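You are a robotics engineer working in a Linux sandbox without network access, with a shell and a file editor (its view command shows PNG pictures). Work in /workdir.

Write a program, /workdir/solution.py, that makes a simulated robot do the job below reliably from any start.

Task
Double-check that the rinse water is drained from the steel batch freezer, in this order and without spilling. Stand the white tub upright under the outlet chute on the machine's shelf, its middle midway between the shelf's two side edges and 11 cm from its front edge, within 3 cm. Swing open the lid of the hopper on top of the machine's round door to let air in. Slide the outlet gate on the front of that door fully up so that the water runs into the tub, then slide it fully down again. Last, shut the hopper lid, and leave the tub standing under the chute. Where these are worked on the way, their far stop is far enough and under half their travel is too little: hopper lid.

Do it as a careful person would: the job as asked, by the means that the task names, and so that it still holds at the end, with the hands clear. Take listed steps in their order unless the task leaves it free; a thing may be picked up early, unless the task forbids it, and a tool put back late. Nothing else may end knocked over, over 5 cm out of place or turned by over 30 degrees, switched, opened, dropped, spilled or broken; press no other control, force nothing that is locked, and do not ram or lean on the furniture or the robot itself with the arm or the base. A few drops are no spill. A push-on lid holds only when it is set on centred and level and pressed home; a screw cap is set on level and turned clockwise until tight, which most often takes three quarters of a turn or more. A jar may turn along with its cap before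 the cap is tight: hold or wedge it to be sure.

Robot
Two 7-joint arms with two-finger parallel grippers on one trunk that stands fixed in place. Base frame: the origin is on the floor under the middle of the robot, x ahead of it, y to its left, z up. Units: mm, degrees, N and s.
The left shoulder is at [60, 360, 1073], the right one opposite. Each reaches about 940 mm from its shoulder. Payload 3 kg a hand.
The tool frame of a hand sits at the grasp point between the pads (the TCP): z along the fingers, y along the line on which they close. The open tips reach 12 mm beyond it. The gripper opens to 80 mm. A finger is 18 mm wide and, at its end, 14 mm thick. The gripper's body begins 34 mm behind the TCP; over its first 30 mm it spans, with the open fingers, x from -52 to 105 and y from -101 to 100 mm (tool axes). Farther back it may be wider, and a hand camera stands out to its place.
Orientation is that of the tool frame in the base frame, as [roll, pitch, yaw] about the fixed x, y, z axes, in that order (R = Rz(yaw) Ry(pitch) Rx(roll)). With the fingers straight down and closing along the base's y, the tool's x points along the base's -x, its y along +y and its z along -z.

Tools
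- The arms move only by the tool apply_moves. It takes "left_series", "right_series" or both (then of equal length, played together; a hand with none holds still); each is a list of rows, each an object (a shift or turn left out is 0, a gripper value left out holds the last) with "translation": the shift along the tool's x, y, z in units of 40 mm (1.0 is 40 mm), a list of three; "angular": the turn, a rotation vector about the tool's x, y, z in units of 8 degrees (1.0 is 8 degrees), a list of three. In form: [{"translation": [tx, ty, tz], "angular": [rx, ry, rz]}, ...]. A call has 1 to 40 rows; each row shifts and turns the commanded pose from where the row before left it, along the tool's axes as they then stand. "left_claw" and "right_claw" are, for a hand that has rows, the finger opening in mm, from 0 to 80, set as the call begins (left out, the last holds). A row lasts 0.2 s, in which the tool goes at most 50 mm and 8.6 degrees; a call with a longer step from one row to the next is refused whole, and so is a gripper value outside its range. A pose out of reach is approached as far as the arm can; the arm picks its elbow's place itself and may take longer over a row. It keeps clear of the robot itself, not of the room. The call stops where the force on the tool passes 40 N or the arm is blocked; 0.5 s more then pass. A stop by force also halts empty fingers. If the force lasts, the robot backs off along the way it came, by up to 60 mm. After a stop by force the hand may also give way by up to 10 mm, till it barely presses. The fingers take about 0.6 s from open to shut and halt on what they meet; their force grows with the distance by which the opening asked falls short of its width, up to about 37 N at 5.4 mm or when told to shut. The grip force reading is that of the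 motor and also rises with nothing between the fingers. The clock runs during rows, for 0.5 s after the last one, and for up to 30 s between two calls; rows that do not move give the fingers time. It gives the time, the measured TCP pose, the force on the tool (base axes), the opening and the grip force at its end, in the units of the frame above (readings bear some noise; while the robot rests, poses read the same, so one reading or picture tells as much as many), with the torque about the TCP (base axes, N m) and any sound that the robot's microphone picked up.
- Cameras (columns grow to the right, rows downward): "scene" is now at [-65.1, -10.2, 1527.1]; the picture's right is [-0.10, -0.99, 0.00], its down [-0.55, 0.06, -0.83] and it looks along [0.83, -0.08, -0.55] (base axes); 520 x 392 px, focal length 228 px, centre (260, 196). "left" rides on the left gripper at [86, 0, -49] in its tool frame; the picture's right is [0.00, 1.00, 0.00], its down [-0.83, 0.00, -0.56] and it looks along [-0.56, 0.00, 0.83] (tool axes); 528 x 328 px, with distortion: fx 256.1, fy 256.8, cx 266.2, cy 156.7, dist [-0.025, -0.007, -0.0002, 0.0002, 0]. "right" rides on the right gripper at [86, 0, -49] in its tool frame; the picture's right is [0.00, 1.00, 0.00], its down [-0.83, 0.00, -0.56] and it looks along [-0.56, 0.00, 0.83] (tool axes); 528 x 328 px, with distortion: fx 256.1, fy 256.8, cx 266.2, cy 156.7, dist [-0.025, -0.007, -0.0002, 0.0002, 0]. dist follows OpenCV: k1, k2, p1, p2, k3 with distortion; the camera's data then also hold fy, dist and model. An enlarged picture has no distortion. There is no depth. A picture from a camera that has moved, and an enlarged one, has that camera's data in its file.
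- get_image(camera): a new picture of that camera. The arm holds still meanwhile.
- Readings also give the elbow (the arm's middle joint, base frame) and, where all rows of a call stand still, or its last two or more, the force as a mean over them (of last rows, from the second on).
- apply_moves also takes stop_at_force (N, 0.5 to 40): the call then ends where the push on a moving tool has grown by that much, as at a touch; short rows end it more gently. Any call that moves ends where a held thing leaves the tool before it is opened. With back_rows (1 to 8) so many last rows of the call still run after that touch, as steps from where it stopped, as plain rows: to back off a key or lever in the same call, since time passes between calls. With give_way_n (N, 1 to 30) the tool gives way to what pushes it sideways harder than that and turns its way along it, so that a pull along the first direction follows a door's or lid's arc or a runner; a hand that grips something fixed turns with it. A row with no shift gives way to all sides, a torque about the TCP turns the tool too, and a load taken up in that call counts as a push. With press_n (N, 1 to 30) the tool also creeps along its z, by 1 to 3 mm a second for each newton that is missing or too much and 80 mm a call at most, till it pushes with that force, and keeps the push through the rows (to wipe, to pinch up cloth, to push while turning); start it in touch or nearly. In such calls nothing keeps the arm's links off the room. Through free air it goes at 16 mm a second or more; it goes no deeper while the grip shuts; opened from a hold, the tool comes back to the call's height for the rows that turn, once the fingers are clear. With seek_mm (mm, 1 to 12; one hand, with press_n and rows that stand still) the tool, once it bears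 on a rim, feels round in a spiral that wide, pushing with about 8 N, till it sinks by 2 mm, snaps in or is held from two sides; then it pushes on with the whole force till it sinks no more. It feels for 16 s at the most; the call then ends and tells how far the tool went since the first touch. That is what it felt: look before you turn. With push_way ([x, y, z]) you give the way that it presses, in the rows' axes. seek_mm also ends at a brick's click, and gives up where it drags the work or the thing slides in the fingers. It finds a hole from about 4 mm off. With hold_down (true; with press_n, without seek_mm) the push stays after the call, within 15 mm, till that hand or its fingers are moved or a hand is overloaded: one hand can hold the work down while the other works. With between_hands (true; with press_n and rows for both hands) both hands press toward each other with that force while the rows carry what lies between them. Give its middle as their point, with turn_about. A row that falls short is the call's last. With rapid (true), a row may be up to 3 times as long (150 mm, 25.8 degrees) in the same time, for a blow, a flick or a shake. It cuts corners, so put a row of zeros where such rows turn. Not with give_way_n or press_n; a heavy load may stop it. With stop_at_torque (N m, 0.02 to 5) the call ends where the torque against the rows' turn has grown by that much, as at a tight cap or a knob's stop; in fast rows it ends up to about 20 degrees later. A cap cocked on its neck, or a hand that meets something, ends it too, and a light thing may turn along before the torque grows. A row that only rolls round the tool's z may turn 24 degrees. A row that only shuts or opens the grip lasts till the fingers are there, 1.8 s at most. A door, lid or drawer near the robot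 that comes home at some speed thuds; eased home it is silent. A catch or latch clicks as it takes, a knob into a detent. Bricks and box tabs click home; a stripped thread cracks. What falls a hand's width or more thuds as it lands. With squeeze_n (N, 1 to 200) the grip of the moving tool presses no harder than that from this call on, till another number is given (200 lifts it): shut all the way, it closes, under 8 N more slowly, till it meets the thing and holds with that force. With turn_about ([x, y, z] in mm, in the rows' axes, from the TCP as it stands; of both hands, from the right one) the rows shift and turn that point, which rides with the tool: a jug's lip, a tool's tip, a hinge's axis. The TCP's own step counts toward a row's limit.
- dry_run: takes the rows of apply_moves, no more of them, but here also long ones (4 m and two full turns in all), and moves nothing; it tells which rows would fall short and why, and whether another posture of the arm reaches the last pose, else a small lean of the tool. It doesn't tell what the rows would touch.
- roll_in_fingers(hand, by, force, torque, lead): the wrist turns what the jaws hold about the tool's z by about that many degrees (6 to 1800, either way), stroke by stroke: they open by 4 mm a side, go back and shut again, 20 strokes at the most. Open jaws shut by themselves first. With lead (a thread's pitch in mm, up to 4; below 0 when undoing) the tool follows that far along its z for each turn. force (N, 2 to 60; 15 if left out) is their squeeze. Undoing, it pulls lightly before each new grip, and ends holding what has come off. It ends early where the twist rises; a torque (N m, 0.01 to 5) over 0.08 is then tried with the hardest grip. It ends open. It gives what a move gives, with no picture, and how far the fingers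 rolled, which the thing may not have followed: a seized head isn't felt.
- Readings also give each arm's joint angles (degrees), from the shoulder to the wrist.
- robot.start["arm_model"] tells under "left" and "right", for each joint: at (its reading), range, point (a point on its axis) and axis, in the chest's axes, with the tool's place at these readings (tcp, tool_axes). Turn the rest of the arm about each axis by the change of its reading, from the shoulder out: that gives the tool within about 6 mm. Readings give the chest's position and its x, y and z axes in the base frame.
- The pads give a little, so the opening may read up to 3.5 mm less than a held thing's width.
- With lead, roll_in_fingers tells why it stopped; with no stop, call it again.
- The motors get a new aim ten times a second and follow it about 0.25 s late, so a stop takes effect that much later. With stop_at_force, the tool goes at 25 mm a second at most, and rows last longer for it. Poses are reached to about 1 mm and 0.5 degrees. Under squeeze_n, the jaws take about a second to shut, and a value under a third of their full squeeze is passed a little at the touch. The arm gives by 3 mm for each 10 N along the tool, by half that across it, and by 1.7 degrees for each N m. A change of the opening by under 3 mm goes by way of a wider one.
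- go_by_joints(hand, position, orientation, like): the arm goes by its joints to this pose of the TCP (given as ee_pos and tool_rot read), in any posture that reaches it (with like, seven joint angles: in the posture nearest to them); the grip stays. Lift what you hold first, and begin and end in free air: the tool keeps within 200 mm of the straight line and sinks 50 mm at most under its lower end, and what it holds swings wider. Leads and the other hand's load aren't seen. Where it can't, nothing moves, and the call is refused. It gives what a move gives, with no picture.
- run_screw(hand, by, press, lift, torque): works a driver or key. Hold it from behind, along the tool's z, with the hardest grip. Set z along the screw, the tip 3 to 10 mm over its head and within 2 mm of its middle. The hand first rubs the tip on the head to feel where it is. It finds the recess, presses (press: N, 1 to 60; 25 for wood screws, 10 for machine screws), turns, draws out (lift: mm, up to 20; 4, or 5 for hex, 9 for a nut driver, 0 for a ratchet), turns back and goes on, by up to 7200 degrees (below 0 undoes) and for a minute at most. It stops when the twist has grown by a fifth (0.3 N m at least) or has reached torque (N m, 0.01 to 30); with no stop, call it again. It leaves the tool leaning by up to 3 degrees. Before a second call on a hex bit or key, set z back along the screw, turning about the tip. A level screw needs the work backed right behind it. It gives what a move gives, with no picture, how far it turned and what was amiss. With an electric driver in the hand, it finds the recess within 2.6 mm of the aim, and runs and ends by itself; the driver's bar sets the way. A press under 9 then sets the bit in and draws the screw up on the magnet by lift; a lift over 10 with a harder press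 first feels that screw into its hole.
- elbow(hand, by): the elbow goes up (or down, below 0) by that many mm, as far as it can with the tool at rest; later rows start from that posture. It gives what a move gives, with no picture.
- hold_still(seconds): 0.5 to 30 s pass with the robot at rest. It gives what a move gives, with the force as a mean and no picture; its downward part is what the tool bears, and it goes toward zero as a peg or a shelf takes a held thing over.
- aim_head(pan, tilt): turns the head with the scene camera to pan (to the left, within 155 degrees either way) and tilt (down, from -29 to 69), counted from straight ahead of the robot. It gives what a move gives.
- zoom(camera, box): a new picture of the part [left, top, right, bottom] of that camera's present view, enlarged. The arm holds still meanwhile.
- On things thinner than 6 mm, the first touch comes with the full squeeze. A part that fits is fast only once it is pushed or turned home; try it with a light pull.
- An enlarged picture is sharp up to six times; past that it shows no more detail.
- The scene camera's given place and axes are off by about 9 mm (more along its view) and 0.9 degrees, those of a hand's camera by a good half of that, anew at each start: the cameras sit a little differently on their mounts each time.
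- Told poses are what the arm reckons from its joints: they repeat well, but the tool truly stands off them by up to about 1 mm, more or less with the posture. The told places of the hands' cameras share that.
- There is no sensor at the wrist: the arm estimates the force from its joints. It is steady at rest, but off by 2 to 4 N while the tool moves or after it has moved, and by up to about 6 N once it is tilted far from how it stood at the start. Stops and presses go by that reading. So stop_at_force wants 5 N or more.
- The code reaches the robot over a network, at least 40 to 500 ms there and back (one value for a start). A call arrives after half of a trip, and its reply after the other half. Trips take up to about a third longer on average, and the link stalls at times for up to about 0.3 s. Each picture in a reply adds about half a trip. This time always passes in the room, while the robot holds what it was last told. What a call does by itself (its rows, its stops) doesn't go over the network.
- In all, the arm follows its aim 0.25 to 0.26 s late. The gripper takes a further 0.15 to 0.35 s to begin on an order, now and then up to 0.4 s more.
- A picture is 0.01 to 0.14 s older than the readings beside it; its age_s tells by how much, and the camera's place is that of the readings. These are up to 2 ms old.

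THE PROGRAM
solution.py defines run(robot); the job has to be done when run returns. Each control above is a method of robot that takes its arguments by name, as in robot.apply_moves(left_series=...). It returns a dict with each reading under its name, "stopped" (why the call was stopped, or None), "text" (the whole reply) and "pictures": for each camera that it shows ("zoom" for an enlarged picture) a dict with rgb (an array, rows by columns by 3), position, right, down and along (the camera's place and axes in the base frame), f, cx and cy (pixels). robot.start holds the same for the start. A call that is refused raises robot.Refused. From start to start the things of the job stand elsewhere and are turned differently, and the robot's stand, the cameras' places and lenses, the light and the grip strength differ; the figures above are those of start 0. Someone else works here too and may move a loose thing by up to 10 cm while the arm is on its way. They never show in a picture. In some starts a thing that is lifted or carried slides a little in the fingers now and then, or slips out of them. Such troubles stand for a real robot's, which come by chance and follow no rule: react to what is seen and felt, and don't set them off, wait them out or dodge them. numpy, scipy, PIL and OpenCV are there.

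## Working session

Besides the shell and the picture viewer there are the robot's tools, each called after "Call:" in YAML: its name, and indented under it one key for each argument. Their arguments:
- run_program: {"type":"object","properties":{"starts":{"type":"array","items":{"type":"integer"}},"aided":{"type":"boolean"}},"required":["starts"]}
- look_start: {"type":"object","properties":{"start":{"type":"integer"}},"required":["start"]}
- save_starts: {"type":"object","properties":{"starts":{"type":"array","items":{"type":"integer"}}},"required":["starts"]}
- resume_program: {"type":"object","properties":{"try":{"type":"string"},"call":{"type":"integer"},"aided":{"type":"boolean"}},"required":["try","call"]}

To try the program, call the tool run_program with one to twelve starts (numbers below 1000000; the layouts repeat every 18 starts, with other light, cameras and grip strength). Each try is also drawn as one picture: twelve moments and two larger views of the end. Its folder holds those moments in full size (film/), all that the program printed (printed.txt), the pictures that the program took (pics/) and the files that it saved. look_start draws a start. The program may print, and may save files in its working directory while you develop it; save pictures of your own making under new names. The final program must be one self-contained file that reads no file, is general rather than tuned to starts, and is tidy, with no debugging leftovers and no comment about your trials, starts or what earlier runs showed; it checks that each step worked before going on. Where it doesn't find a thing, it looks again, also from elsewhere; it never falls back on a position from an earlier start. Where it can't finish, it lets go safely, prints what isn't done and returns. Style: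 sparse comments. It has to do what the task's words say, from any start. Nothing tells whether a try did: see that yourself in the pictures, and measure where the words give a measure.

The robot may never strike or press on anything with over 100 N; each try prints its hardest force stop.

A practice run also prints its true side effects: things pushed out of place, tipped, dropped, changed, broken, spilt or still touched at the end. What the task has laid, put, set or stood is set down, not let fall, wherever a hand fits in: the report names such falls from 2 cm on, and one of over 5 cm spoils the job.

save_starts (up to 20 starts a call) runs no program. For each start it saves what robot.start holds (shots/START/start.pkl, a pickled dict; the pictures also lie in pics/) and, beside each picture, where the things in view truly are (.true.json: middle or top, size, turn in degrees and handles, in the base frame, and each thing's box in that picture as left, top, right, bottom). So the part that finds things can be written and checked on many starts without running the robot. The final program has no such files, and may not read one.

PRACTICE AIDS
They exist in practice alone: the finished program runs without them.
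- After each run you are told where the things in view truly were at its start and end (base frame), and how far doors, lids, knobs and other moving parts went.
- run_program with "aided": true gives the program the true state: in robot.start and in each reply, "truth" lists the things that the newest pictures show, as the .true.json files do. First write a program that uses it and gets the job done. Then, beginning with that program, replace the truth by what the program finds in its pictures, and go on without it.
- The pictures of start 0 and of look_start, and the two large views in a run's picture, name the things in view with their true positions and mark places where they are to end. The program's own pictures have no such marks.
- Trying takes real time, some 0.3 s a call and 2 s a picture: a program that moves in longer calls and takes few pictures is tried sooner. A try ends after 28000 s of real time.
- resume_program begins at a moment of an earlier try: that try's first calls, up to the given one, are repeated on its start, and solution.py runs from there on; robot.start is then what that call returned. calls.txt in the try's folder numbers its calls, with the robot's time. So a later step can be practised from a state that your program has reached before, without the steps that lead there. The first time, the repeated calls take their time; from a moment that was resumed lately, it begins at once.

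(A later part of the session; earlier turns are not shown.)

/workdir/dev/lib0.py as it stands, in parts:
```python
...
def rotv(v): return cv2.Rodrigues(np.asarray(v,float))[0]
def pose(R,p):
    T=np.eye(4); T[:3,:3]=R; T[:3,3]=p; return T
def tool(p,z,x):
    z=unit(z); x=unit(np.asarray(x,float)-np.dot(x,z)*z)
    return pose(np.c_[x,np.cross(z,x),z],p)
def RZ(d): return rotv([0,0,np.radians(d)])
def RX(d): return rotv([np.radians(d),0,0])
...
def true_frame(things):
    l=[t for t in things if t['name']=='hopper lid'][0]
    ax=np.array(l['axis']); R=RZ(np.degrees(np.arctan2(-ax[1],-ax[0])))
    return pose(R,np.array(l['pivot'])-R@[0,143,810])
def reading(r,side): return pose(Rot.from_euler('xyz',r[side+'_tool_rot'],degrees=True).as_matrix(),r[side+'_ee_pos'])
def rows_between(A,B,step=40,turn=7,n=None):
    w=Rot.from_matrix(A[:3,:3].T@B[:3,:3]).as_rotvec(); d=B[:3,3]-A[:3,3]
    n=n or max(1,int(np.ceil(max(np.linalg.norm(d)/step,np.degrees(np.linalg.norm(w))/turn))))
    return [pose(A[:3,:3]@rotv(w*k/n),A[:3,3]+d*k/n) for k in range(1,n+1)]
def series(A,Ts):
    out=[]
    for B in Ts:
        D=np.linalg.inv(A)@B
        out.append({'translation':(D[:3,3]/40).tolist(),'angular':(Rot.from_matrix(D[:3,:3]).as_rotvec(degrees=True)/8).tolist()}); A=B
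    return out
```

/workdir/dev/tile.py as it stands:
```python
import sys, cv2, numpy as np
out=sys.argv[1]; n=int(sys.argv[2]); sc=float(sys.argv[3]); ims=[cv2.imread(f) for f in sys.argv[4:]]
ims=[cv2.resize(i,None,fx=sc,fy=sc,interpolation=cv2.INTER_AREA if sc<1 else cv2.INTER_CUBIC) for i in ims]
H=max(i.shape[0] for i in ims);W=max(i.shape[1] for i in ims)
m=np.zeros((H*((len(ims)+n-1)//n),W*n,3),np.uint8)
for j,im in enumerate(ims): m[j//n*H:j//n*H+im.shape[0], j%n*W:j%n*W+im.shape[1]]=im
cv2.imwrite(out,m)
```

View /workdir/dev/a.png

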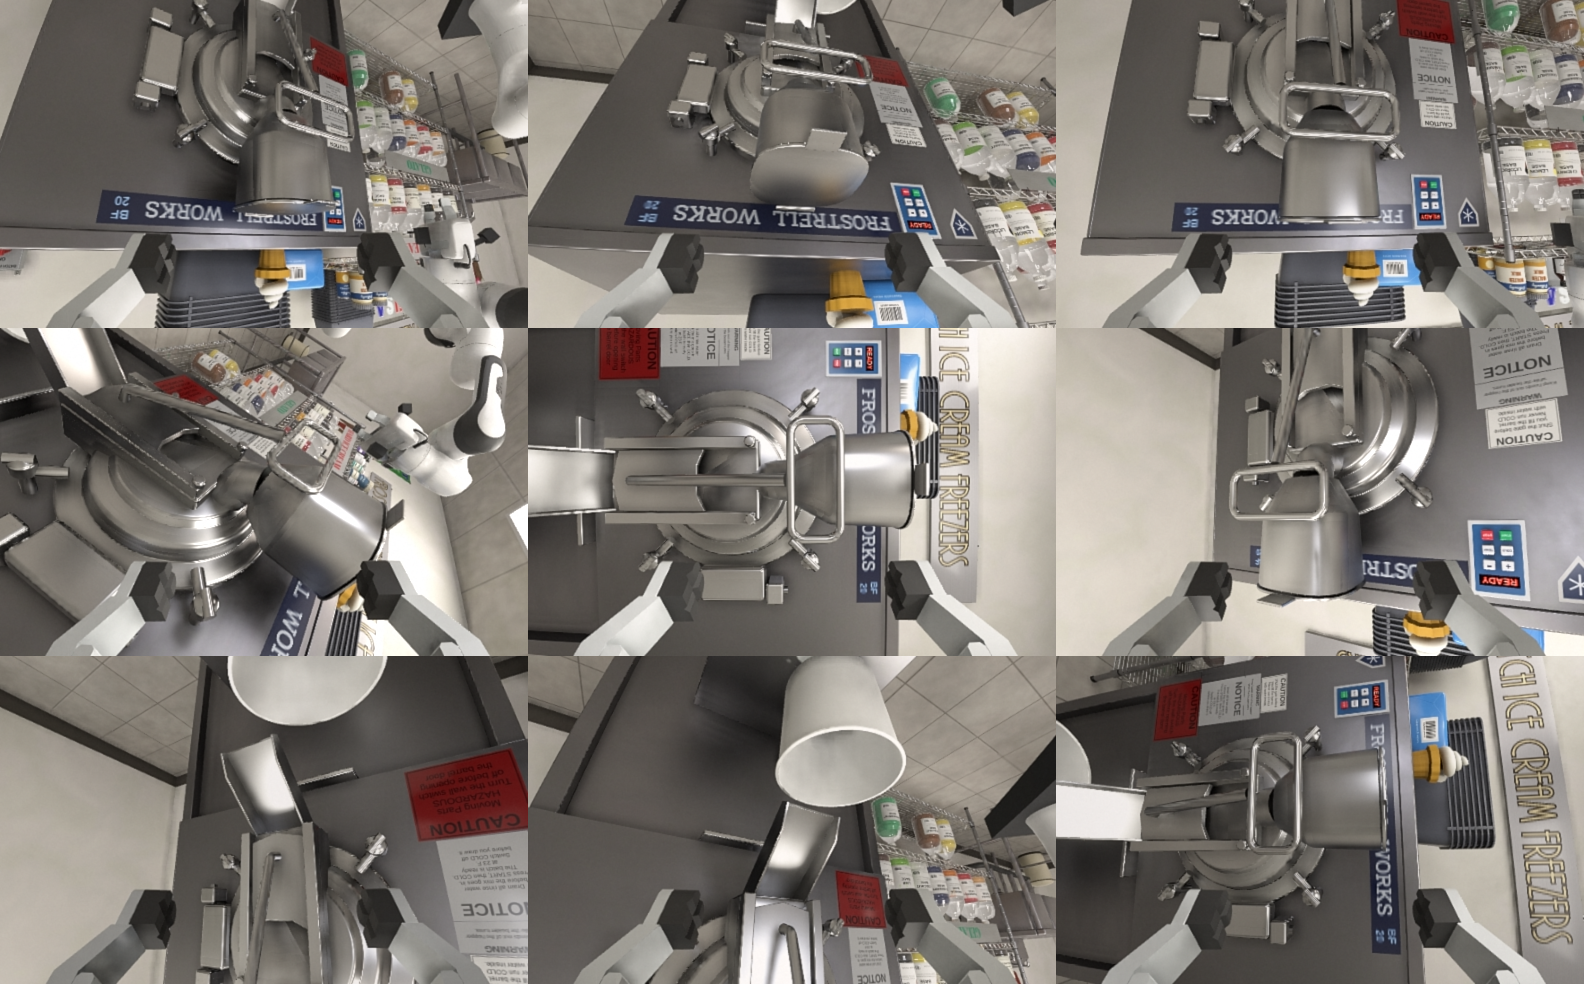

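```bash
cd /workdir; cat > dev/ba.py <<'E'
import sys; sys.path.insert(0,'dev')
from lib0 import *
np.set_printoptions(precision=2,suppress=True,linewidth=160)
M,log=pickle.load(open('runs/003_start0/survey.pkl','rb'))
M[:3,3]=np.r_[(RZ(-45)@[418,415,0])[:2],530]; Mi=np.linalg.inv(M)
def campose(p,d=np.zeros(6)):
    R=Rot.from_matrix(np.c_[p['right'],p['down'],p['along']]).as_matrix()
    return Mi@pose(R,p['position'])@pose(rotv(np.radians(d[3:])),d[:3])
def proj(p,P,d=np.zeros(6)):
    C=campose(p,d); X=(np.asarray(P,float)-C[:3,3])@C[:3,:3]; x=X[...,0]/X[...,2]; y=X[...,1]/X[...,2]
    k=p.get('dist',np.zeros(5)); r=x*x+y*y; g=1+k[0]*r+k[1]*r*r
    x,y=x*g+2*k[2]*x*y+k[3]*(r+2*x*x),y*g+k[2]*(r+2*y*y)+2*k[3]*x*y
    return np.stack([p['cx']+p['f']*x,p['cy']+p.get('fy',p['f'])*y],-1)-0.5
def rect(p,y,d=np.zeros(6),box=(-340,330,330,870),s=1.):
    X,Z=np.meshgrid(np.arange(box[0],box[1],s),np.arange(box[3],box[2],-s))
    uv=proj(p,np.stack([X,0*X+y,Z],-1),d).astype(np.float32)
    return cv2.remap(p['rgb'],uv[...,0],uv[...,1],cv2.INTER_CUBIC)
if __name__=='__main__':
    for T,p,zs in log[:2]: print(np.linalg.inv(T)@M@campose(p)); print({k:v for k,v in zs[0].items() if k!='rgb'})
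    ims=[rect(l[1],184) for l in log]
    m=np.vstack([np.hstack(ims[i*3:i*3+3]) for i in range(3)])
    cv2.imwrite('dev/a.png',cv2.resize(m,None,fx=.7,fy=.7,interpolation=cv2.INTER_AREA)[...,::-1])
E
python3 dev/ba.py
```

```text
[[ -0.    -0.83  -0.56  86.67]
 [  1.    -0.    -0.    -0.22]
 [  0.    -0.56   0.83 -49.67]
 [  0.     0.     0.     1.  ]]
{'position': array([ 588.8, -285.5, 1380.7]), 'right': array([-0.97,  0.23, -0.  ]), 'down': array([0.07, 0.32, 0.94]), 'along': array([ 0.22,  0.92, -0.33]), 'f': 762.1, 'cx': 186.2, 'cy': 47.8, 'age_s': 0.04}
[[  0.    -0.83  -0.56  86.62]
 [  1.     0.    -0.    -1.5 ]
 [  0.    -0.56   0.83 -49.44]
 [  0.     0.     0.     1.  ]]
{'position': array([ 526. , -152.4, 1479.9]), 'right': array([-0.83,  0.56,  0.02]), 'down': array([0.35, 0.49, 0.8 ]), 'along': array([ 0.44,  0.67, -0.6 ]), 'f': 630.5, 'cx': 220.6, 'cy': 158.3, 'age_s': 0.038}
```

View /workdir/dev/a.png

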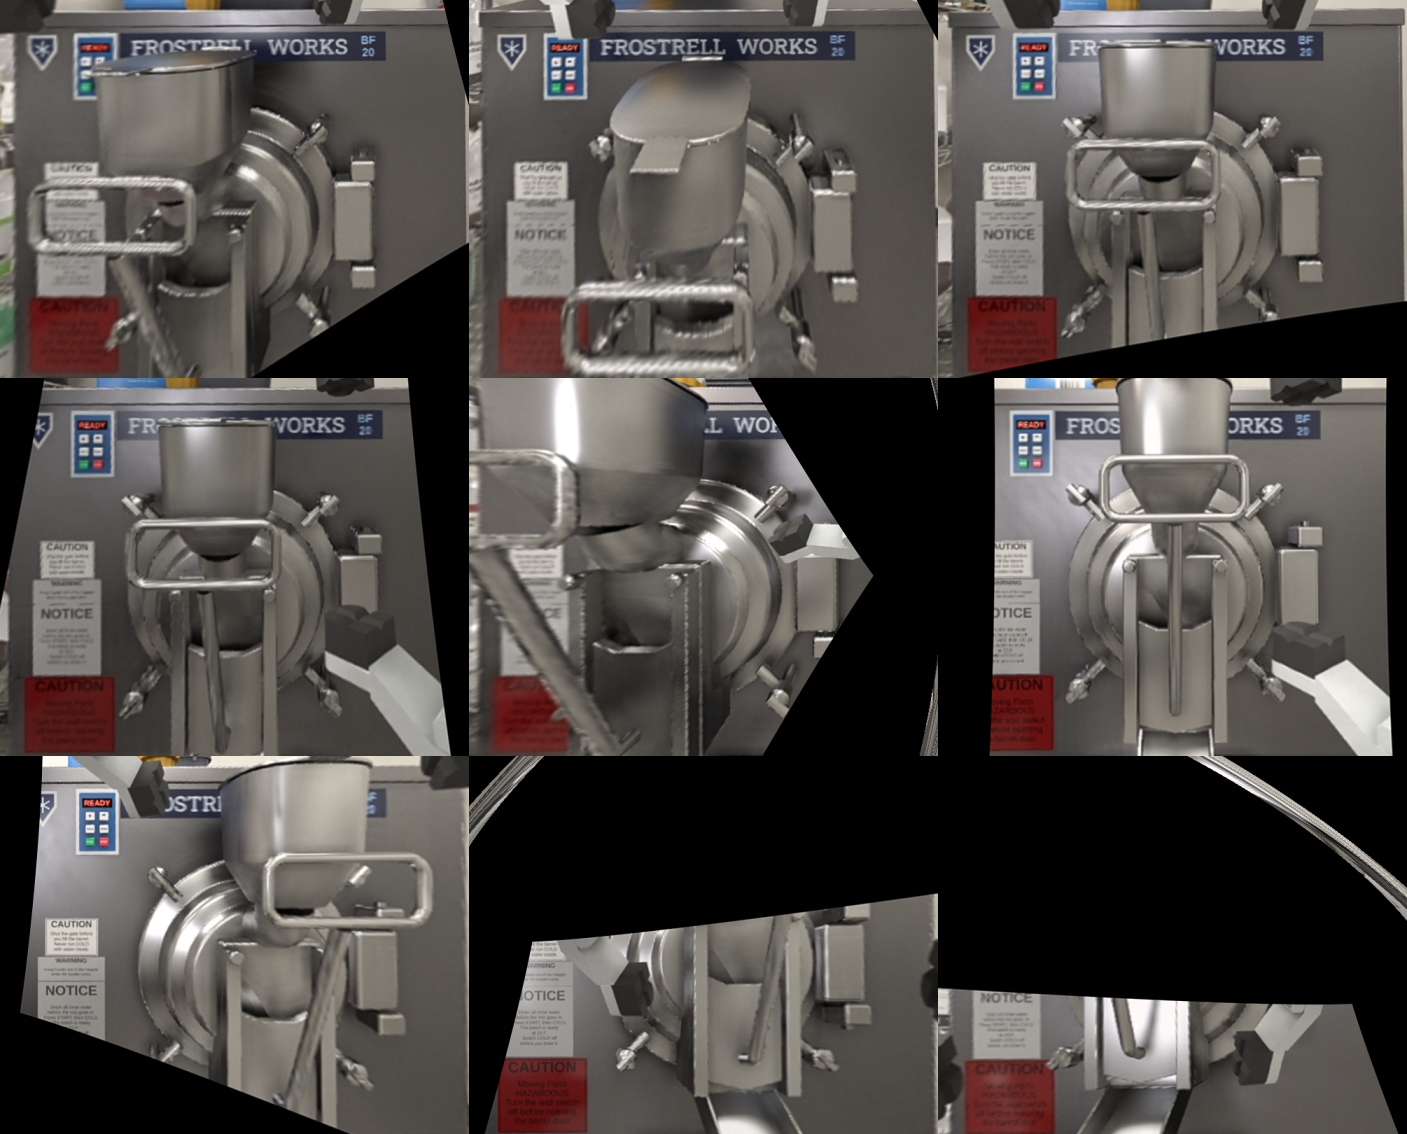

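```bash
cd /workdir; cat > dev/ba2.py <<'E'
from ba import *
from scipy.ndimage import map_coordinates, gaussian_filter1d
RECT={'plate':([-160,210,783,826],'b'),'keypad':([-229,-177,734,817],'b'),'keyout':([-235,-172,728,822],'w'),'red':([-300,-170,337,447],'r'),'caution':([-277,-200,585,640],'w'),'notice':([-292,-195,447,585],'w')}
def chan(rgb):
    f=rgb.astype(np.float32)
    return {'b':f[...,2]-(f[...,0]+f[...,1])/2,'r':f[...,0]-(f[...,1]+f[...,2])/2,'w':f.mean(2)}
def samples(R,y):
    P=[];N=[];C=[]
    for (n,(_,c)),(x0,x1,z0,z1) in zip(RECT.items(),R):
        o=RECT[n][0]
        for k,(a,b,nn,L) in enumerate((((x0,z0),(x1,z0),(0,1),o[1]-o[0]),((x0,z1),(x1,z1),(0,-1),o[1]-o[0]),((x0,z0),(x0,z1),(1,0),o[3]-o[2]),((x1,z0),(x1,z1),(-1,0),o[3]-o[2]))):
            if (n,k) in (('caution',0),('notice',0),('notice',1)): continue
            for t in np.linspace(0.1,0.9,max(4,int(L/8))):
                P.append([a[0]+(b[0]-a[0])*t,y,a[1]+(b[1]-a[1])*t]); N.append([nn[0],0,nn[1]]); C.append(c)
    return np.array(P),np.array(N,float),np.array(C)
def measure(p,ch,P,N,C,d,w):
    u=proj(p,P,d); t=proj(p,P+np.cross(N,[0,1,0]),d)-u; n=np.c_[-t[:,1],t[:,0]]; n/=np.linalg.norm(n,axis=1)[:,None]
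    n*=np.sign(((proj(p,P+N,d)-u)*n).sum(1))[:,None]
    s=np.arange(-w-2,w+2.01,0.25); q=u[:,None]+s[None,:,None]*n[:,None]
    pr=np.zeros(q.shape[:2])
    for c in 'brw':
        pr[C==c]=map_coordinates(ch[c],[q[C==c,:,1],q[C==c,:,0]],order=1,mode='nearest')
    g=gaussian_filter1d(pr,3,axis=1,order=1)[:,8:-8]*4; k=g.argmax(1); i=np.arange(len(k)); kk=np.clip(k,1,g.shape[1]-2)
    off=0.5*(g[i,kk-1]-g[i,kk+1])/np.minimum(g[i,kk-1]-2*g[i,kk]+g[i,kk+1],-1e-6)
    H,W=p['rgb'].shape[:2]; Cm=campose(p); X=(P-Cm[:3,3])@Cm[:3,:3]
    ok=(k==kk)&(g[i,k]>np.where(C=='w',12,6))&(u[:,0]>4)&(u[:,0]<W-5)&(u[:,1]>4)&(u[:,1]<H-5)&(X[:,2]>0.5*np.linalg.norm(X,axis=1))
    return u+n*(s[8+kk]+off*.25)[:,None],n,ok
if __name__=='__main__':
    pics=[l[1] for l in log]; chs=[chan(p['rgb']) for p in pics]
    R0=np.array([v[0] for v in RECT.values()],float); x=np.r_[np.zeros(6),185,R0.ravel(),np.zeros(6*len(pics))]
    for w in (6,4,3,2,1.5,1.5):
        P,N,C=samples(x[7:31].reshape(-1,4),x[6]); ms=[measure(p,c,P,N,C,x[:6]+x[31+6*i:37+6*i],w) for i,(p,c) in enumerate(zip(pics,chs))]
        def res(x):
            P=samples(x[7:31].reshape(-1,4),x[6])[0]
            r=np.concatenate([((proj(p,P,x[:6]+x[31+6*i:37+6*i])-m[0])*m[1]).sum(1)[m[2]] for i,(p,m) in enumerate(zip(pics,ms))])
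            r=r/np.sqrt(1+np.abs(r)/0.5)
            return np.r_[r,x[:6]/[4,4,4,.4,.4,.4],x[31:]/np.tile([.5,.5,.5,.07,.07,.07],len(pics)),(x[7:31]-R0.ravel())/30]
        o=least_squares(res,x); x=o.x; print(w,x[:7],np.median(np.abs(o.fun)),[m[2].sum() for m in ms])
    print(x[7:31].reshape(-1,4)); print(x[31:].reshape(-1,6)); print(np.sqrt(np.diag(np.linalg.inv(o.jac.T@o.jac)))[:11])
    np.save('dev/cal0.npy',x)
E
cd dev; sed -i "s#runs/003#/workdir/runs/003#; s#'dev/a.png'#'/workdir/dev/a.png'#" ba.py; cd ..; PYTHONPATH=dev python3 dev/ba2.py
```

```text
Traceback (most recent call last):
  File "/workdir/dev/ba2.py", line 1, in <module>
    from ba import *
  File "/workdir/dev/ba.py", line 2, in <module>
    from lib0 import *
  File "/workdir/dev/lib0.py", line 1, in <module>
    import numpy as np, pickle, cv2
ModuleNotFoundError: No module named 'cv2'
```

```bash
cd /workdir; python3 dev/ba2.py
```

```text
6 [ -0.11   0.44  -9.3   -0.21   0.26   0.23 183.07] 0.13080323855449588 [np.int64(172), np.int64(170), np.int64(178), np.int64(184), np.int64(103), np.int64(160), np.int64(131), np.int64(49), np.int64(68)]
4 [ -0.02   0.15  -9.81  -0.25   0.26   0.25 183.  ] 0.12272396469317162 [np.int64(170), np.int64(170), np.int64(179), np.int64(186), np.int64(91), np.int64(155), np.int64(131), np.int64(64), np.int64(82)]
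3 [ -0.03   0.11  -9.88  -0.26   0.26   0.26 182.98] 0.12158280412435805 [np.int64(159), np.int64(174), np.int64(176), np.int64(185), np.int64(90), np.int64(159), np.int64(132), np.int64(64), np.int64(80)]
2 [ -0.03   0.03  -9.87  -0.26   0.26   0.27 183.04] 0.11736777772281372 [np.int64(156), np.int64(170), np.int64(180), np.int64(187), np.int64(83), np.int64(159), np.int64(132), np.int64(63), np.int64(80)]
1.5 [  0.01   0.02  -9.85  -0.27   0.26   0.27 183.1 ] 0.11539874746817866 [np.int64(154), np.int64(169), np.int64(180), np.int64(187), np.int64(83), np.int64(154), np.int64(130), np.int64(63), np.int64(80)]
1.5 [  0.01   0.02  -9.84  -0.27   0.26   0.27 183.1 ] 0.11518469408702224 [np.int64(154), np.int64(169), np.int64(180), np.int64(187), np.int64(83), np.int64(154), np.int64(129), np.int64(63), np.int64(80)]
[[-159.99  213.27  786.44  828.2 ]
 [-235.35 -182.19  738.02  823.47]
 [-240.07 -177.3   732.97  829.5 ]
 [-307.81 -176.93  335.28  444.52]
 [-284.25 -207.21  585.04  640.51]
 [-295.34 -197.51  446.97  584.97]]
[[-0.1   0.11  0.02 -0.01 -0.02  0.02]
 [ 0.22 -0.15 -0.07  0.05  0.06  0.01]
 [-0.08  0.03 -0.06  0.01  0.    0.02]
 [ 0.16 -0.03 -0.01  0.01  0.02  0.02]
 [-0.13  0.06 -0.05  0.   -0.03  0.01]
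 [-0.18 -0.05 -0.05 -0.   -0.03 -0.03]
 [ 0.13 -0.15  0.01 -0.02  0.01 -0.06]
 [-0.1   0.04  0.18 -0.   -0.03  0.01]
 [ 0.07  0.14 -0.12 -0.03  0.02 -0.01]]
[ 0.76  0.92  1.03  0.09  0.08  0.08  0.75 30.    1.1   0.59  0.72]
```

```bash
cd /workdir; cat > dev/ov.py <<'E'
from ba import *
x=np.load('dev/cal0.npy'); D=lambda i:x[:6]+x[31+6*i:37+6*i]
def plane(i,p,o,a,b,ra,rb,s=3):
    A,B=np.meshgrid(np.arange(ra[0],ra[1],1/s),np.arange(rb[1],rb[0],-1/s))
    uv=proj(p,np.array(o)+A[...,None]*np.array(a)+B[...,None]*np.array(b),D(i)).astype(np.float32)
    im=cv2.remap(p['rgb'],uv[...,0],uv[...,1],cv2.INTER_CUBIC)
    for v in range(-1000,1000,20):
        if ra[0]<v<ra[1]:
            u=int((v-ra[0])*s); im[::4,u]=(255,255,0); cv2.putText(im,str(v),(u-10,12),0,.35,(0,255,0))
        if rb[0]<v<rb[1]:
            u=int((rb[1]-v)*s); im[u,::4]=(255,255,0); cv2.putText(im,str(v),(0,u),0,.35,(0,255,0))
    return im
if __name__=='__main__':
    ims=[plane(i,log[i][2][0],(0,0,811),(1,0,0),(0,1,0),(-80,80),(-20,150)) for i in (1,0,6)]
    ims2=[plane(i,log[i][2][1],(0,0,0),(1,0,0),(0,0,1),(-80,80),(590,760)) for i in (5,1,6)]
    cv2.imwrite('dev/a.png',np.vstack([np.hstack(ims),np.hstack(ims2)])[...,::-1])
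E
python3 dev/ov.py
```

```text
(no output)
```

View /workdir/dev/a.png

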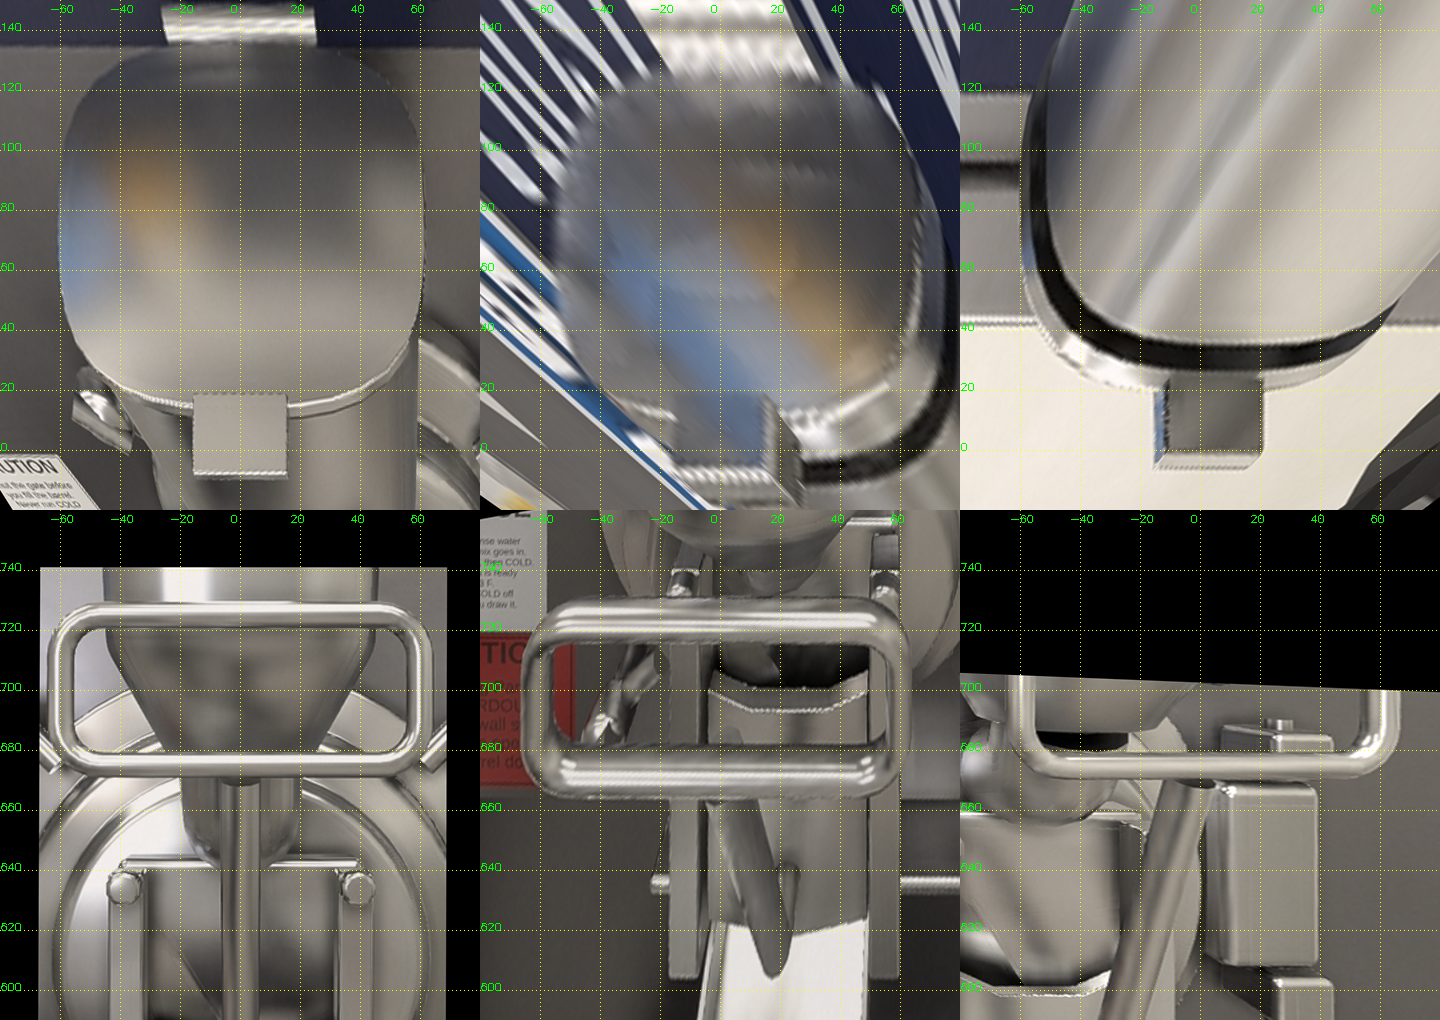

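```bash
cd /workdir; cat > dev/exp2.py <<'E'

def run(robot):
    np.set_printoptions(precision=1,suppress=True,linewidth=160)
    s=robot.start; M=true_frame(s['truth']); Mi=np.linalg.inv(M)
    side='right'; st={'r':s}
    def path(Ts,claw=None,tag='',**k):
        A=reading(st['r'],side)
        if claw is not None: k[side+'_claw']=claw
        st['r']=r=robot.apply_moves(**{side+'_series':series(A,Ts)},**k)
        now={t['name'][:6]:t['now'] for t in r.get('truth',[]) if t['name'] in('hopper lid','outlet gate')}
        print(tag,np.round(r[side+'_joint angles']),(Mi@reading(r,side))[:3,3],'F',Mi[:3,:3]@r[side+'_force'],r[side+'_width'],r['stopped'],now,r['clock'],[v for k,v in r.items() if 'sound' in k or 'hear' in k])
        return r
    def go(T,step=40,**k): return path(rows_between(reading(st['r'],side),M@T,step),**k)
    def still(n=4,**k): return path([reading(st['r'],side)]*n,**k)
    def lid(a,back=0):
        p=np.array([0,143,810])+RX(-a)@[0,-145,0]
        return tool(p-[0,4+back,0],[0,1,0],[0,0,-1])
    go(lid(0,80),claw=50); go(lid(0),step=15); still(claw=0,squeeze_n=10); robot.get_image(camera=side)
    a0=0
    for a in (25,60,85,102,60,0):
        path([M@lid(b) for b in np.linspace(a0,a,int(abs(a-a0)/4)+2)[1:]],tag=f'a{a}'); a0=a
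        robot.get_image(camera=side)
        still(claw=45,tag='rel'); r=robot.get_image(camera='scene'); now=[t['now'] for t in r['truth'] if t['name']=='hopper lid']; print(now)
        if abs(now[0]-a)>3:
            a0=now[0]; go(lid(a,40)); go(lid(a0,40)); go(lid(a0),step=15)
        if a: still(claw=0,squeeze_n=10)
    go(lid(0,80))
E
cat dev/lib0.py dev/exp2.py > solution.py
```

```text
(no output)
```

Call:
run_program:
  starts: [0]
  aided: true

```text
start 0: the program ran to its end; ended at 93 s after 49 calls; force stops 0; side effects: none; picture: runs/004_start0/film.png
truly, at the start (base frame, mm): short white ice cream tub middle [561.0, 83.0, 638.0], turned 39.0 degrees; batch freezer shelf top [589.0, -2.0, 530.0], turned -45.0 degrees; hopper lid middle [641.0, 50.0, 1340.0], turned to -0.0 degrees (shut 0.0, open 102.0); outlet gate middle [635.0, 43.0, 1074.0], slid to -0.0 (shut 0.0, open 62.0); upper left door latch middle [608.0, 189.0, 1229.0], turned to -0.0 degrees (shut 0.0, open 110.0); blue pack of wipes middle [678.0, 391.0, 1439.0], turned -35.0 degrees; model ice cream cone middle [704.0, 264.0, 1450.0], turned -45.0 degrees
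truly, at the end (base frame, mm): short white ice cream tub middle [561.0, 83.0, 638.0], turned 39.0 degrees; batch freezer shelf top [589.0, -2.0, 530.0], turned -45.0 degrees; hopper lid middle [641.0, 50.0, 1340.0], turned to -0.0 degrees (shut 0.0, open 102.0); outlet gate middle [634.0, 43.0, 1074.0], slid to -0.0 (shut 0.0, open 62.0); cold key middle [562.0, 279.0, 1300.0], slid to -0.0 (shut 0.0, open 2.0); faster key middle [562.0, 279.0, 1319.0], slid to -0.0 (shut 0.0, open 2.0); green start key middle [562.0, 279.0, 1282.0], slid to -0.0 (shut 0.0, open 2.0); temperature key middle [576.0, 265.0, 1300.0], slid to -0.0 (shut 0.0, open 2.0); slower key middle [576.0, 265.0, 1319.0], slid to -0.0 (shut 0.0, open 2.0); red stop key middle [576.0, 265.0, 1282.0], slid to -0.0 (shut 0.0, open 2.0); upper left door latch middle [608.0, 189.0, 1229.0], turned to -0.0 degrees (shut 0.0, open 110.0); upper right door latch middle [780.0, 17.0, 1229.0], turned to 0.0 degrees (shut 0.0, open 110.0); barrel door middle [692.0, 93.0, 1098.0], turned to 0.1 degrees (shut 0.0, open 100.0); blue pack of wipes middle [678.0, 391.0, 1439.0], turned -35.0 degrees; model ice cream cone middle [704.0, 264.0, 1450.0], turned -45.0 degrees; lower left door latch middle [608.0, 189.0, 985.0], turned to -0.0 degrees (shut 0.0, open 110.0)
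truly, parts that move: hopper lid turns from 0 (shut) to 102 (open) degrees: -0 at the start, -0 to 87.8 on the way, -0 at the end; outlet gate slides from 0 (shut) to 62 (open) mm: -0 at the start, -0 to -0 on the way, -0 at the end; upper left door latch turns from 0 (shut) to 110 (open) degrees: -0 at the start, -0 to -0 on the way, -0 at the end; barrel door turns from 0 (shut) to 100 (open) degrees: 0 at the start, 0 to 0.6 on the way, 0.1 at the end; lower right door latch turns from 0 (shut) to 110 (open) degrees: 0 at the start, 0 to 0 on the way, 0 at the end; lower left door latch turns from 0 (shut) to 110 (open) degrees: -0 at the start, -0 to -0 on the way, -0 at the end; upper right door latch turns from 0 (shut) to 110 (open) degrees: 0 at the start, 0 to 0 on the way, 0 at the end; cold key slides from 0 (shut) to 2 (open) mm: -0 at the start, -0 to -0 on the way, -0 at the end
 -0.   39.] [ -0.8  87.2 954.4] F [1.5 1.3 0.7] 45.1 None {'hopper': -0.0, 'outlet': -0.0} 48.5 []
 [ 117.  -61.  -67.  120. -135.   19.   81.] [  1.1 -45.5 809.4] F [1.2 0.4 1.4] 45.1 None {'hopper': -0.0, 'outlet': -0.0} 51.8 []
 [ 125.  -60.  -71.  113. -136.   20.   80.] [  0.1  -6.3 810.5] F [0.8 1.2 1.2] 45.1 None {'hopper': -0.0, 'outlet': -0.0} 54.0 []
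 [ 125.  -60.  -71.  113. -136.   20.   80.] [  1.   -6.8 810.5] F [3.5 0.9 1.7] 32.1 None {'hopper': -0.0, 'outlet': -0.0} 56.7 []
a102 [164. -53. -87.  67. -94.  20.  36.] [ -0.7 135.8 955.7] F [ 2.2 -0.2  6. ] 32.1 None {'hopper': 87.8, 'outlet': -0.0} 62.1 []
rel [164. -53. -87.  68. -95.  19.  37.] [ -0.8 135.9 954.4] F [0.7 0.4 1.9] 45.1 None {'hopper': 87.8, 'outlet': -0.0} 64.4 []
[87.8]
 [161. -53. -86.  70. -95.  19.  38.] [  0.  129.4 951.4] F [1.3 1.8 1.5] 45.1 None {'hopper': 87.8, 'outlet': -0.0} 65.9 []
 [152. -49. -83.  79. -96.  18.  45.] [ -0.3  93.6 955. ] F [-0.  -0.8  1. ] 45.1 None {'hopper': 87.8, 'outlet': -0.0} 67.2 []
 [163. -53. -87.  68. -94.  19.  37.] [  0.6 133.5 955.3] F [ 1.6 -0.  -0.1] 45.1 None {'hopper': 87.8, 'outlet': -0.0} 68.6 []
 [163. -52. -87.  68. -94.  19.  37.] [ -0.8 133.2 955.3] F [-1.5  0.2  1.4] 31.9 None {'hopper': 87.8, 'outlet': -0.0} 71.4 []
a60 [ 143.  -47.  -81.   87. -101.   14.   54.] [ -0.8  66.3 935.6] F [-1.1  1.4  3.3] 32.1 None {'hopper': 60.1, 'outlet': -0.0} 73.6 []
rel [ 143.  -47.  -81.   87. -101.   14.   53.] [  0.5  66.1 935.6] F [2.8 0.1 3.1] 45.1 None {'hopper': 20.0, 'outlet': -0.0} 76.2 []
[20.0]
 [ 132.  -45.  -75.   95. -102.   13.   58.] [  0.4  27.  935.6] F [1.  1.6 0.6] 45.1 None {'hopper': -0.0, 'outlet': -0.0} 77.8 ['thud']
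 [ 118.  -54.  -66.  113. -124.   15.   76.] [ -0.4 -36.4 859. ] F [2.3 0.1 2.6] 45.1 None {'hopper': -0.0, 'outlet': -0.0} 80.0 []
 [ 126.  -52.  -72.  106. -125.   15.   75.] [ -0.3   2.7 860. ] F [ 0.5 -0.5  0. ] 45.1 None {'hopper': -0.0, 'outlet': -0.0} 81.4 []
 [ 126.  -52.  -72.  106. -125.   15.   75.] [ -0.    2.7 859.9] F [ 0.9  0.4 -0.3] 0.3 None {'hopper': -0.0, 'outlet': -0.0} 85.6 []
a0 [ 125.  -58.  -71.  112. -135.   19.   81.] [  0.7  -5.6 821.3] F [ 3.2  7.4 34. ] 0.3 None {'hopper': -0.0, 'outlet': -0.0} 87.6 []
rel [ 125.  -58.  -71.  112. -135.   19.   81.] [  1.1  -5.6 821.3] F [0.8 1.6 1.9] 44.8 None {'hopper': -0.0, 'outlet': -0.0} 90.8 []
[-0.0]
 [ 109.  -62.  -63.  127. -135.   19.   82.] [ -0.6 -86.7 799.3] F [2.3 1.3 1.5] 44.8 None {'hopper': -0.0, 'outlet': -0.0} 92.8 []
```

```bash
cd /workdir; head -16 runs/004_start0/printed.txt | cut -c1-190
```

```text
 [105. -42. -52. 140.  26. -32. -56.] [ -1.2 -86.5 810.7] F [1.4 0.6 1. ] 50.0 None {'hopper': -0.0, 'outlet': -0.0} 4.5 []
 [124. -36. -71. 126.  20. -31. -52.] [  0.9  -5.4 809.1] F [2.5 2.  0.3] 50.0 None {'hopper': -0.0, 'outlet': -0.0} 7.3 []
 [124. -36. -71. 126.  20. -31. -52.] [ -1.3  -5.6 809.5] F [-0.7 -1.3  1.1] 31.9 None {'hopper': 0.0, 'outlet': -0.0} 10.5 []
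a25 [120. -28. -68. 117.  25. -22. -49.] [ -0.6   7.8 871.1] F [-4.3  0.2  0. ] 32.1 None {'hopper': 25.5, 'outlet': -0.0} 13.2 []
rel [120. -28. -68. 117.  25. -22. -49.] [ -0.1   7.7 871.1] F [1.  0.3 0.8] 44.8 None {'hopper': -0.0, 'outlet': -0.0} 16.1 ['thud']
[-0.0]
 [107. -30. -56. 124.  27. -23. -50.] [  1.8 -32.2 871.2] F [1.1 1.6 1. ] 44.8 None {'hopper': -0.0, 'outlet': -0.0} 17.8 []
 [113. -37. -62. 134.  19. -32. -50.] [ -0.6 -46.2 809.6] F [ 2.8 -0.4  1.4] 44.8 None {'hopper': -0.0, 'outlet': -0.0} 19.0 []
 [124. -35. -71. 126.  19. -31. -49.] [  1.1  -5.4 810. ] F [3.1 0.8 0.6] 44.8 None {'hopper': -0.0, 'outlet': -0.0} 20.4 []
 [124. -35. -71. 126.  19. -31. -49.] [ -0.2  -5.6 810.3] F [-0.4  1.4  1.4] 32.1 None {'hopper': 0.0, 'outlet': -0.0} 23.1 []
a60 [143. -17. -93.  97.  25. -10. -42.] [ -0.5  67.  934.7] F [-5.7  0.7 -2.3] 31.9 None {'hopper': 61.4, 'outlet': -0.0} 27.2 []
rel [143. -17. -93.  97.  25. -10. -42.] [ -0.4  67.2 934.8] F [ 0.6 -1.2  0.1] 44.8 None {'hopper': 20.1, 'outlet': -0.0} 30.1 []
[20.1]
 [119. -18. -70. 106.  26. -12. -42.] [  1.2  26.  935.1] F [2.1 0.4 0.9] 44.8 None {'hopper': -0.0, 'outlet': -0.0} 31.8 ['thud']
 [107. -32. -56. 127.  22. -24. -46.] [ -0.4 -38.4 860.7] F [2.5 0.4 1.4] 44.8 None {'hopper': -0.0, 'outlet': -0.0} 33.3 []
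 [118. -27. -68. 120.  20. -23. -44.] [  0.8   3.1 859.8] F [2.3 0.4 1.5] 44.8 None {'hopper': -0.0, 'outlet': -0.0} 34.8 []
```

View /workdir/runs/004_start0/film.png

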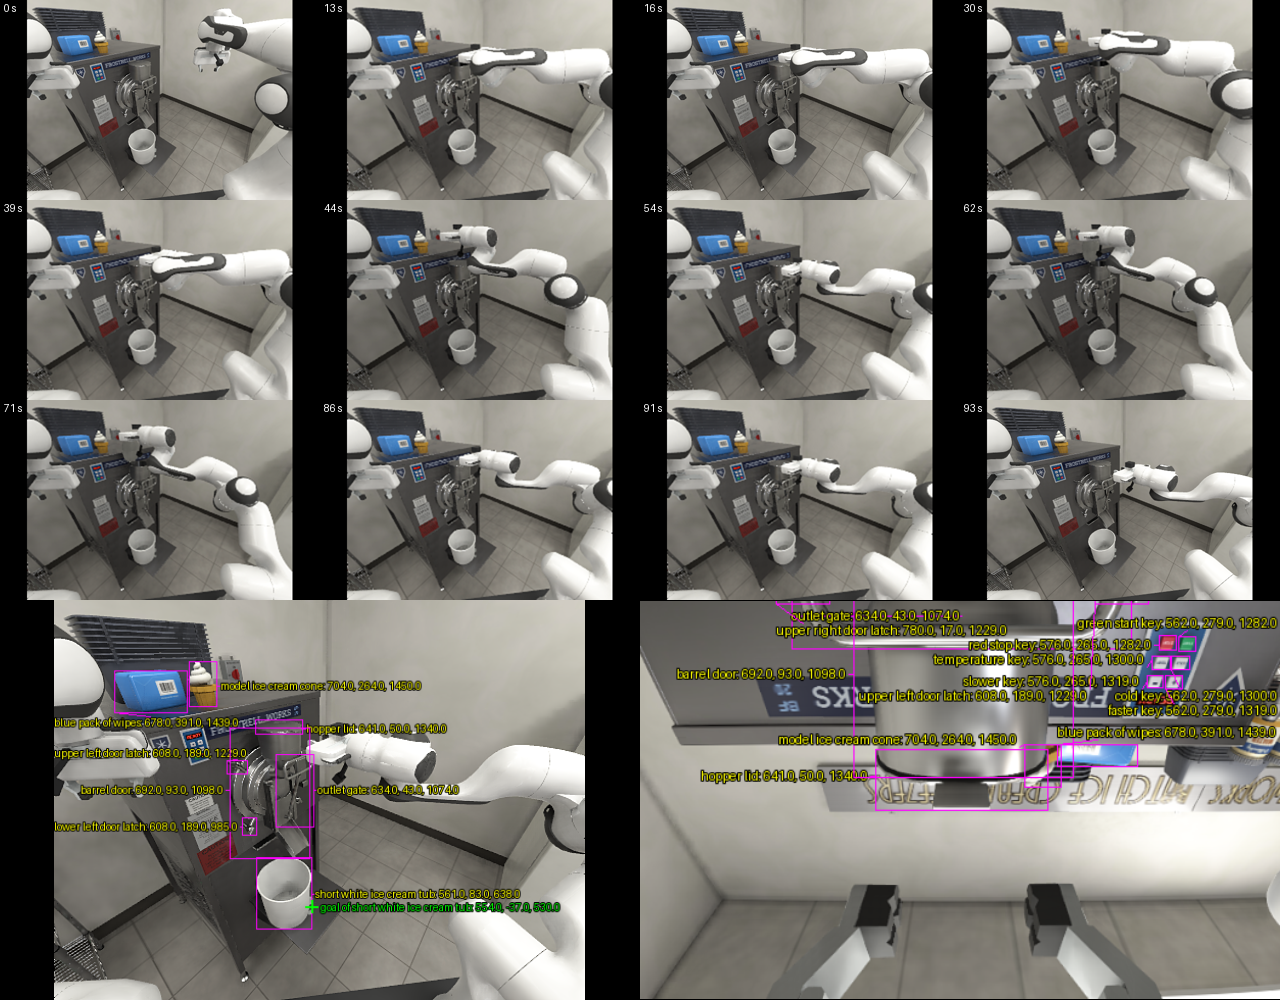

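```bash
cd /workdir; cat > dev/ov2.py <<'E'
from ov import *
ims=[plane(i,log[i][1],(0,0,0),(0,1,0),(0,0,1),(-120,190),(180,760),1.4) for i in (4,6,7,8)]
cv2.imwrite('dev/a.png',np.hstack(ims)[...,::-1])
ims=[log[7][2][0]['rgb'],log[8][2][0]['rgb'],log[7][2][1]['rgb'],log[8][2][1]['rgb']]
print([i.shape for i in ims])
cv2.imwrite('dev/b.png',np.vstack([np.hstack([cv2.resize(i,(528,328)) for i in ims[k:k+2]]) for k in (0,2)])[...,::-1])
E
python3 dev/ov2.py
cat > dev/exp3.py <<'E'

def run(robot):
    for pan in (120,60,0,-60,-120):
        robot.aim_head(pan=pan,tilt=35); robot.get_image(camera='scene')
E
cat dev/lib0.py dev/exp3.py > solution.py
```

```text
[(328, 528, 3), (328, 528, 3), (328, 528, 3), (328, 528, 3)]
```

View /workdir/dev/b.png

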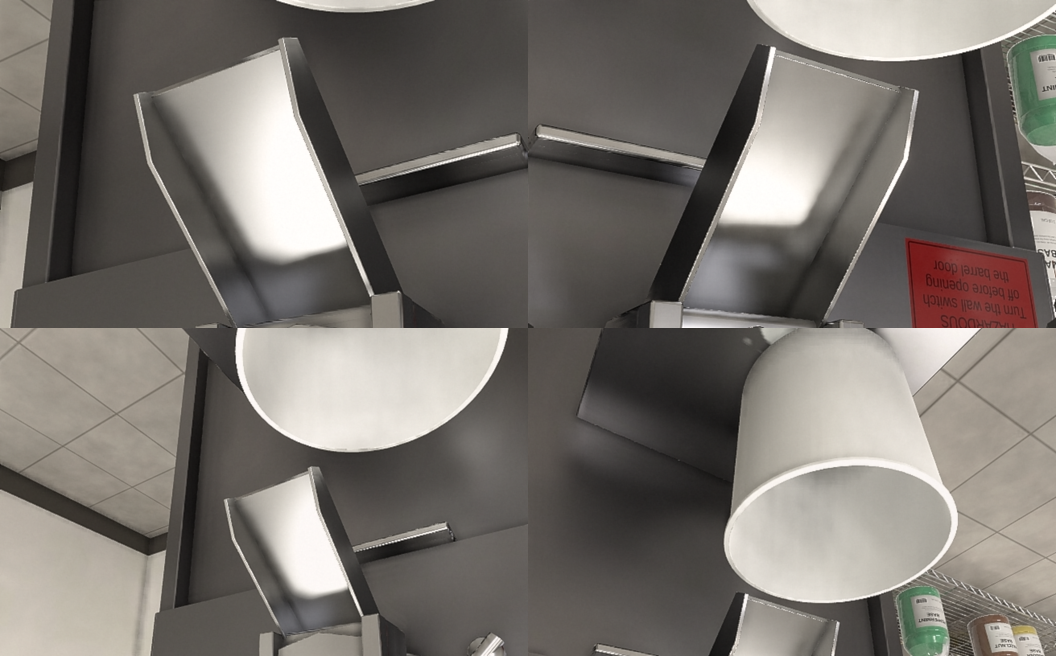

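Call:
run_program:
  starts: [8,14]
  aided: true

```text
start 8: the program ran to its end; ended at 12 s after 10 calls; force stops 0; side effects: none; picture: runs/005_start8/film.png
truly, at the start (base frame, mm): short white ice cream tub middle [624.0, -31.0, 638.0], turned -61.0 degrees; batch freezer shelf top [624.0, -108.0, 530.0], turned -45.0 degrees; hopper lid middle [677.0, -56.0, 1340.0], turned to -0.0 degrees (shut 0.0, open 102.0); outlet gate middle [670.0, -63.0, 1074.0], slid to -0.0 (shut 0.0, open 62.0); blue pack of wipes middle [697.0, 268.0, 1439.0], turned -35.0 degrees; upper left door latch middle [643.0, 83.0, 1229.0], turned to -0.0 degrees (shut 0.0, open 110.0); upper right door latch middle [815.0, -89.0, 1229.0], turned to 0.0 degrees (shut 0.0, open 110.0); model ice cream cone middle [722.0, 141.0, 1450.0], turned -45.0 degrees; barrel door middle [728.0, -12.0, 1098.0], turned to 0.0 degrees (shut 0.0, open 100.0)
truly, at the end (base frame, mm): short white ice cream tub middle [624.0, -31.0, 638.0], turned -61.0 degrees; batch freezer shelf top [624.0, -108.0, 530.0], turned -45.0 degrees; outlet gate middle [670.0, -63.0, 1074.0], slid to -0.0 (shut 0.0, open 62.0); upper left door latch middle [643.0, 83.0, 1229.0], turned to -0.0 degrees (shut 0.0, open 110.0); upper right door latch middle [815.0, -89.0, 1229.0], turned to 0.0 degrees (shut 0.0, open 110.0); barrel door middle [728.0, -12.0, 1098.0], turned to 0.0 degrees (shut 0.0, open 100.0)
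truly, parts that move: hopper lid turns from 0 (shut) to 102 (open) degrees: -0 at the start, -0 to -0 on the way, -0 at the end; outlet gate slides from 0 (shut) to 62 (open) mm: -0 at the start, -0 to -0 on the way, -0 at the end; upper left door latch turns from 0 (shut) to 110 (open) degrees: -0 at the start, -0 to -0 on the way, -0 at the end; upper right door latch turns from 0 (shut) to 110 (open) degrees: 0 at the start, 0 to 0 on the way, 0 at the end; barrel door turns from 0 (shut) to 100 (open) degrees: 0 at the start, 0 to 0 on the way, 0 at the end

start 14: the program ran to its end; ended at 12 s after 10 calls; force stops 0; side effects: none; picture: runs/005_start14/film.png
truly, at the start (base frame, mm): short white ice cream tub middle [651.0, 11.0, 638.0], turned 107.0 degrees; hopper lid middle [651.0, -40.0, 1340.0], turned to -0.0 degrees (shut 0.0, open 102.0); outlet gate middle [645.0, -34.0, 1074.0], slid to -0.0 (shut 0.0, open 62.0); upper right door latch middle [618.0, -179.0, 1229.0], turned to 0.0 degrees (shut 0.0, open 110.0)
truly, at the end (base frame, mm): short white ice cream tub middle [651.0, 11.0, 638.0], turned 107.0 degrees; outlet gate middle [645.0, -34.0, 1074.0], slid to -0.0 (shut 0.0, open 62.0); upper right door latch middle [618.0, -179.0, 1229.0], turned to 0.0 degrees (shut 0.0, open 110.0)
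truly, parts that move: hopper lid turns from 0 (shut) to 102 (open) degrees: -0 at the start, -0 to -0 on the way, -0 at the end; outlet gate slides from 0 (shut) to 62 (open) mm: -0 at the start, -0 to -0 on the way, -0 at the end; upper right door latch turns from 0 (shut) to 110 (open) degrees: 0 at the start, 0 to 0 on the way, 0 at the end
```

```bash
cd /workdir; cat > dev/tri.py <<'E'
from ov import *
def tri(obs):
    o=least_squares(lambda P:np.concatenate([proj(p,P,D(i))-np.array(u) for i,p,u in obs]),[0,50,400]); return o.x,np.abs(o.fun).max()
a=log[7][2][0]; b=log[8][2][0]
for u,v in (((137,95),(244,48)),((287,39),(388,92)),((149,162),(229,127)),((297,120),(379,162))): print(tri([(7,a,u),(8,b,v)]))
def circ(c,r,z): t=np.linspace(0,2*np.pi,90); return np.c_[c[0]+r*np.cos(t),c[1]+r*np.sin(t),0*t+z]
def draw(i,p):
    im=cv2.resize(p['rgb'],None,fx=1.5,fy=1.5,interpolation=cv2.INTER_CUBIC)
    c=(Mi@[561,83,638,1])[:2]
    L=[circ(c,105.5,215),circ(c,90,0),np.linspace([-160,-150,0],[-160,150,0],40),np.linspace([-160,150,0],[160,150,0],40),np.linspace([160,-150,0],[160,150,0],40),np.linspace([0,0,670],[0,64,495],30)]
    for P in L:
        for u in proj(p,P,D(i)): cv2.circle(im,tuple(((u+.5)*1.5).astype(int)),1,(255,0,0),-1)
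    return im
cv2.imwrite('dev/a.png',np.vstack([np.hstack([draw(8,log[8][2][1]),draw(8,log[8][1])]),np.hstack([draw(4,log[4][1]),draw(7,log[7][1])])])[...,::-1])
E
python3 dev/tri.py; python3 dev/tile.py dev/b.png 5 0.6 $(ls runs/005_start8/pics/*scene.png | tail -5) $(ls runs/005_start14/pics/*scene.png | tail -5)
```

```text
(array([ 39.81,   8.07, 323.93]), np.float64(0.9035195675741363))
(array([-43.54,   9.35, 323.5 ]), np.float64(0.7927192299212749))
(array([ 39.88,  19.9 , 356.51]), np.float64(1.6712203453030838))
(array([-42.09,  19.29, 357.87]), np.float64(1.3748415558816305))
```

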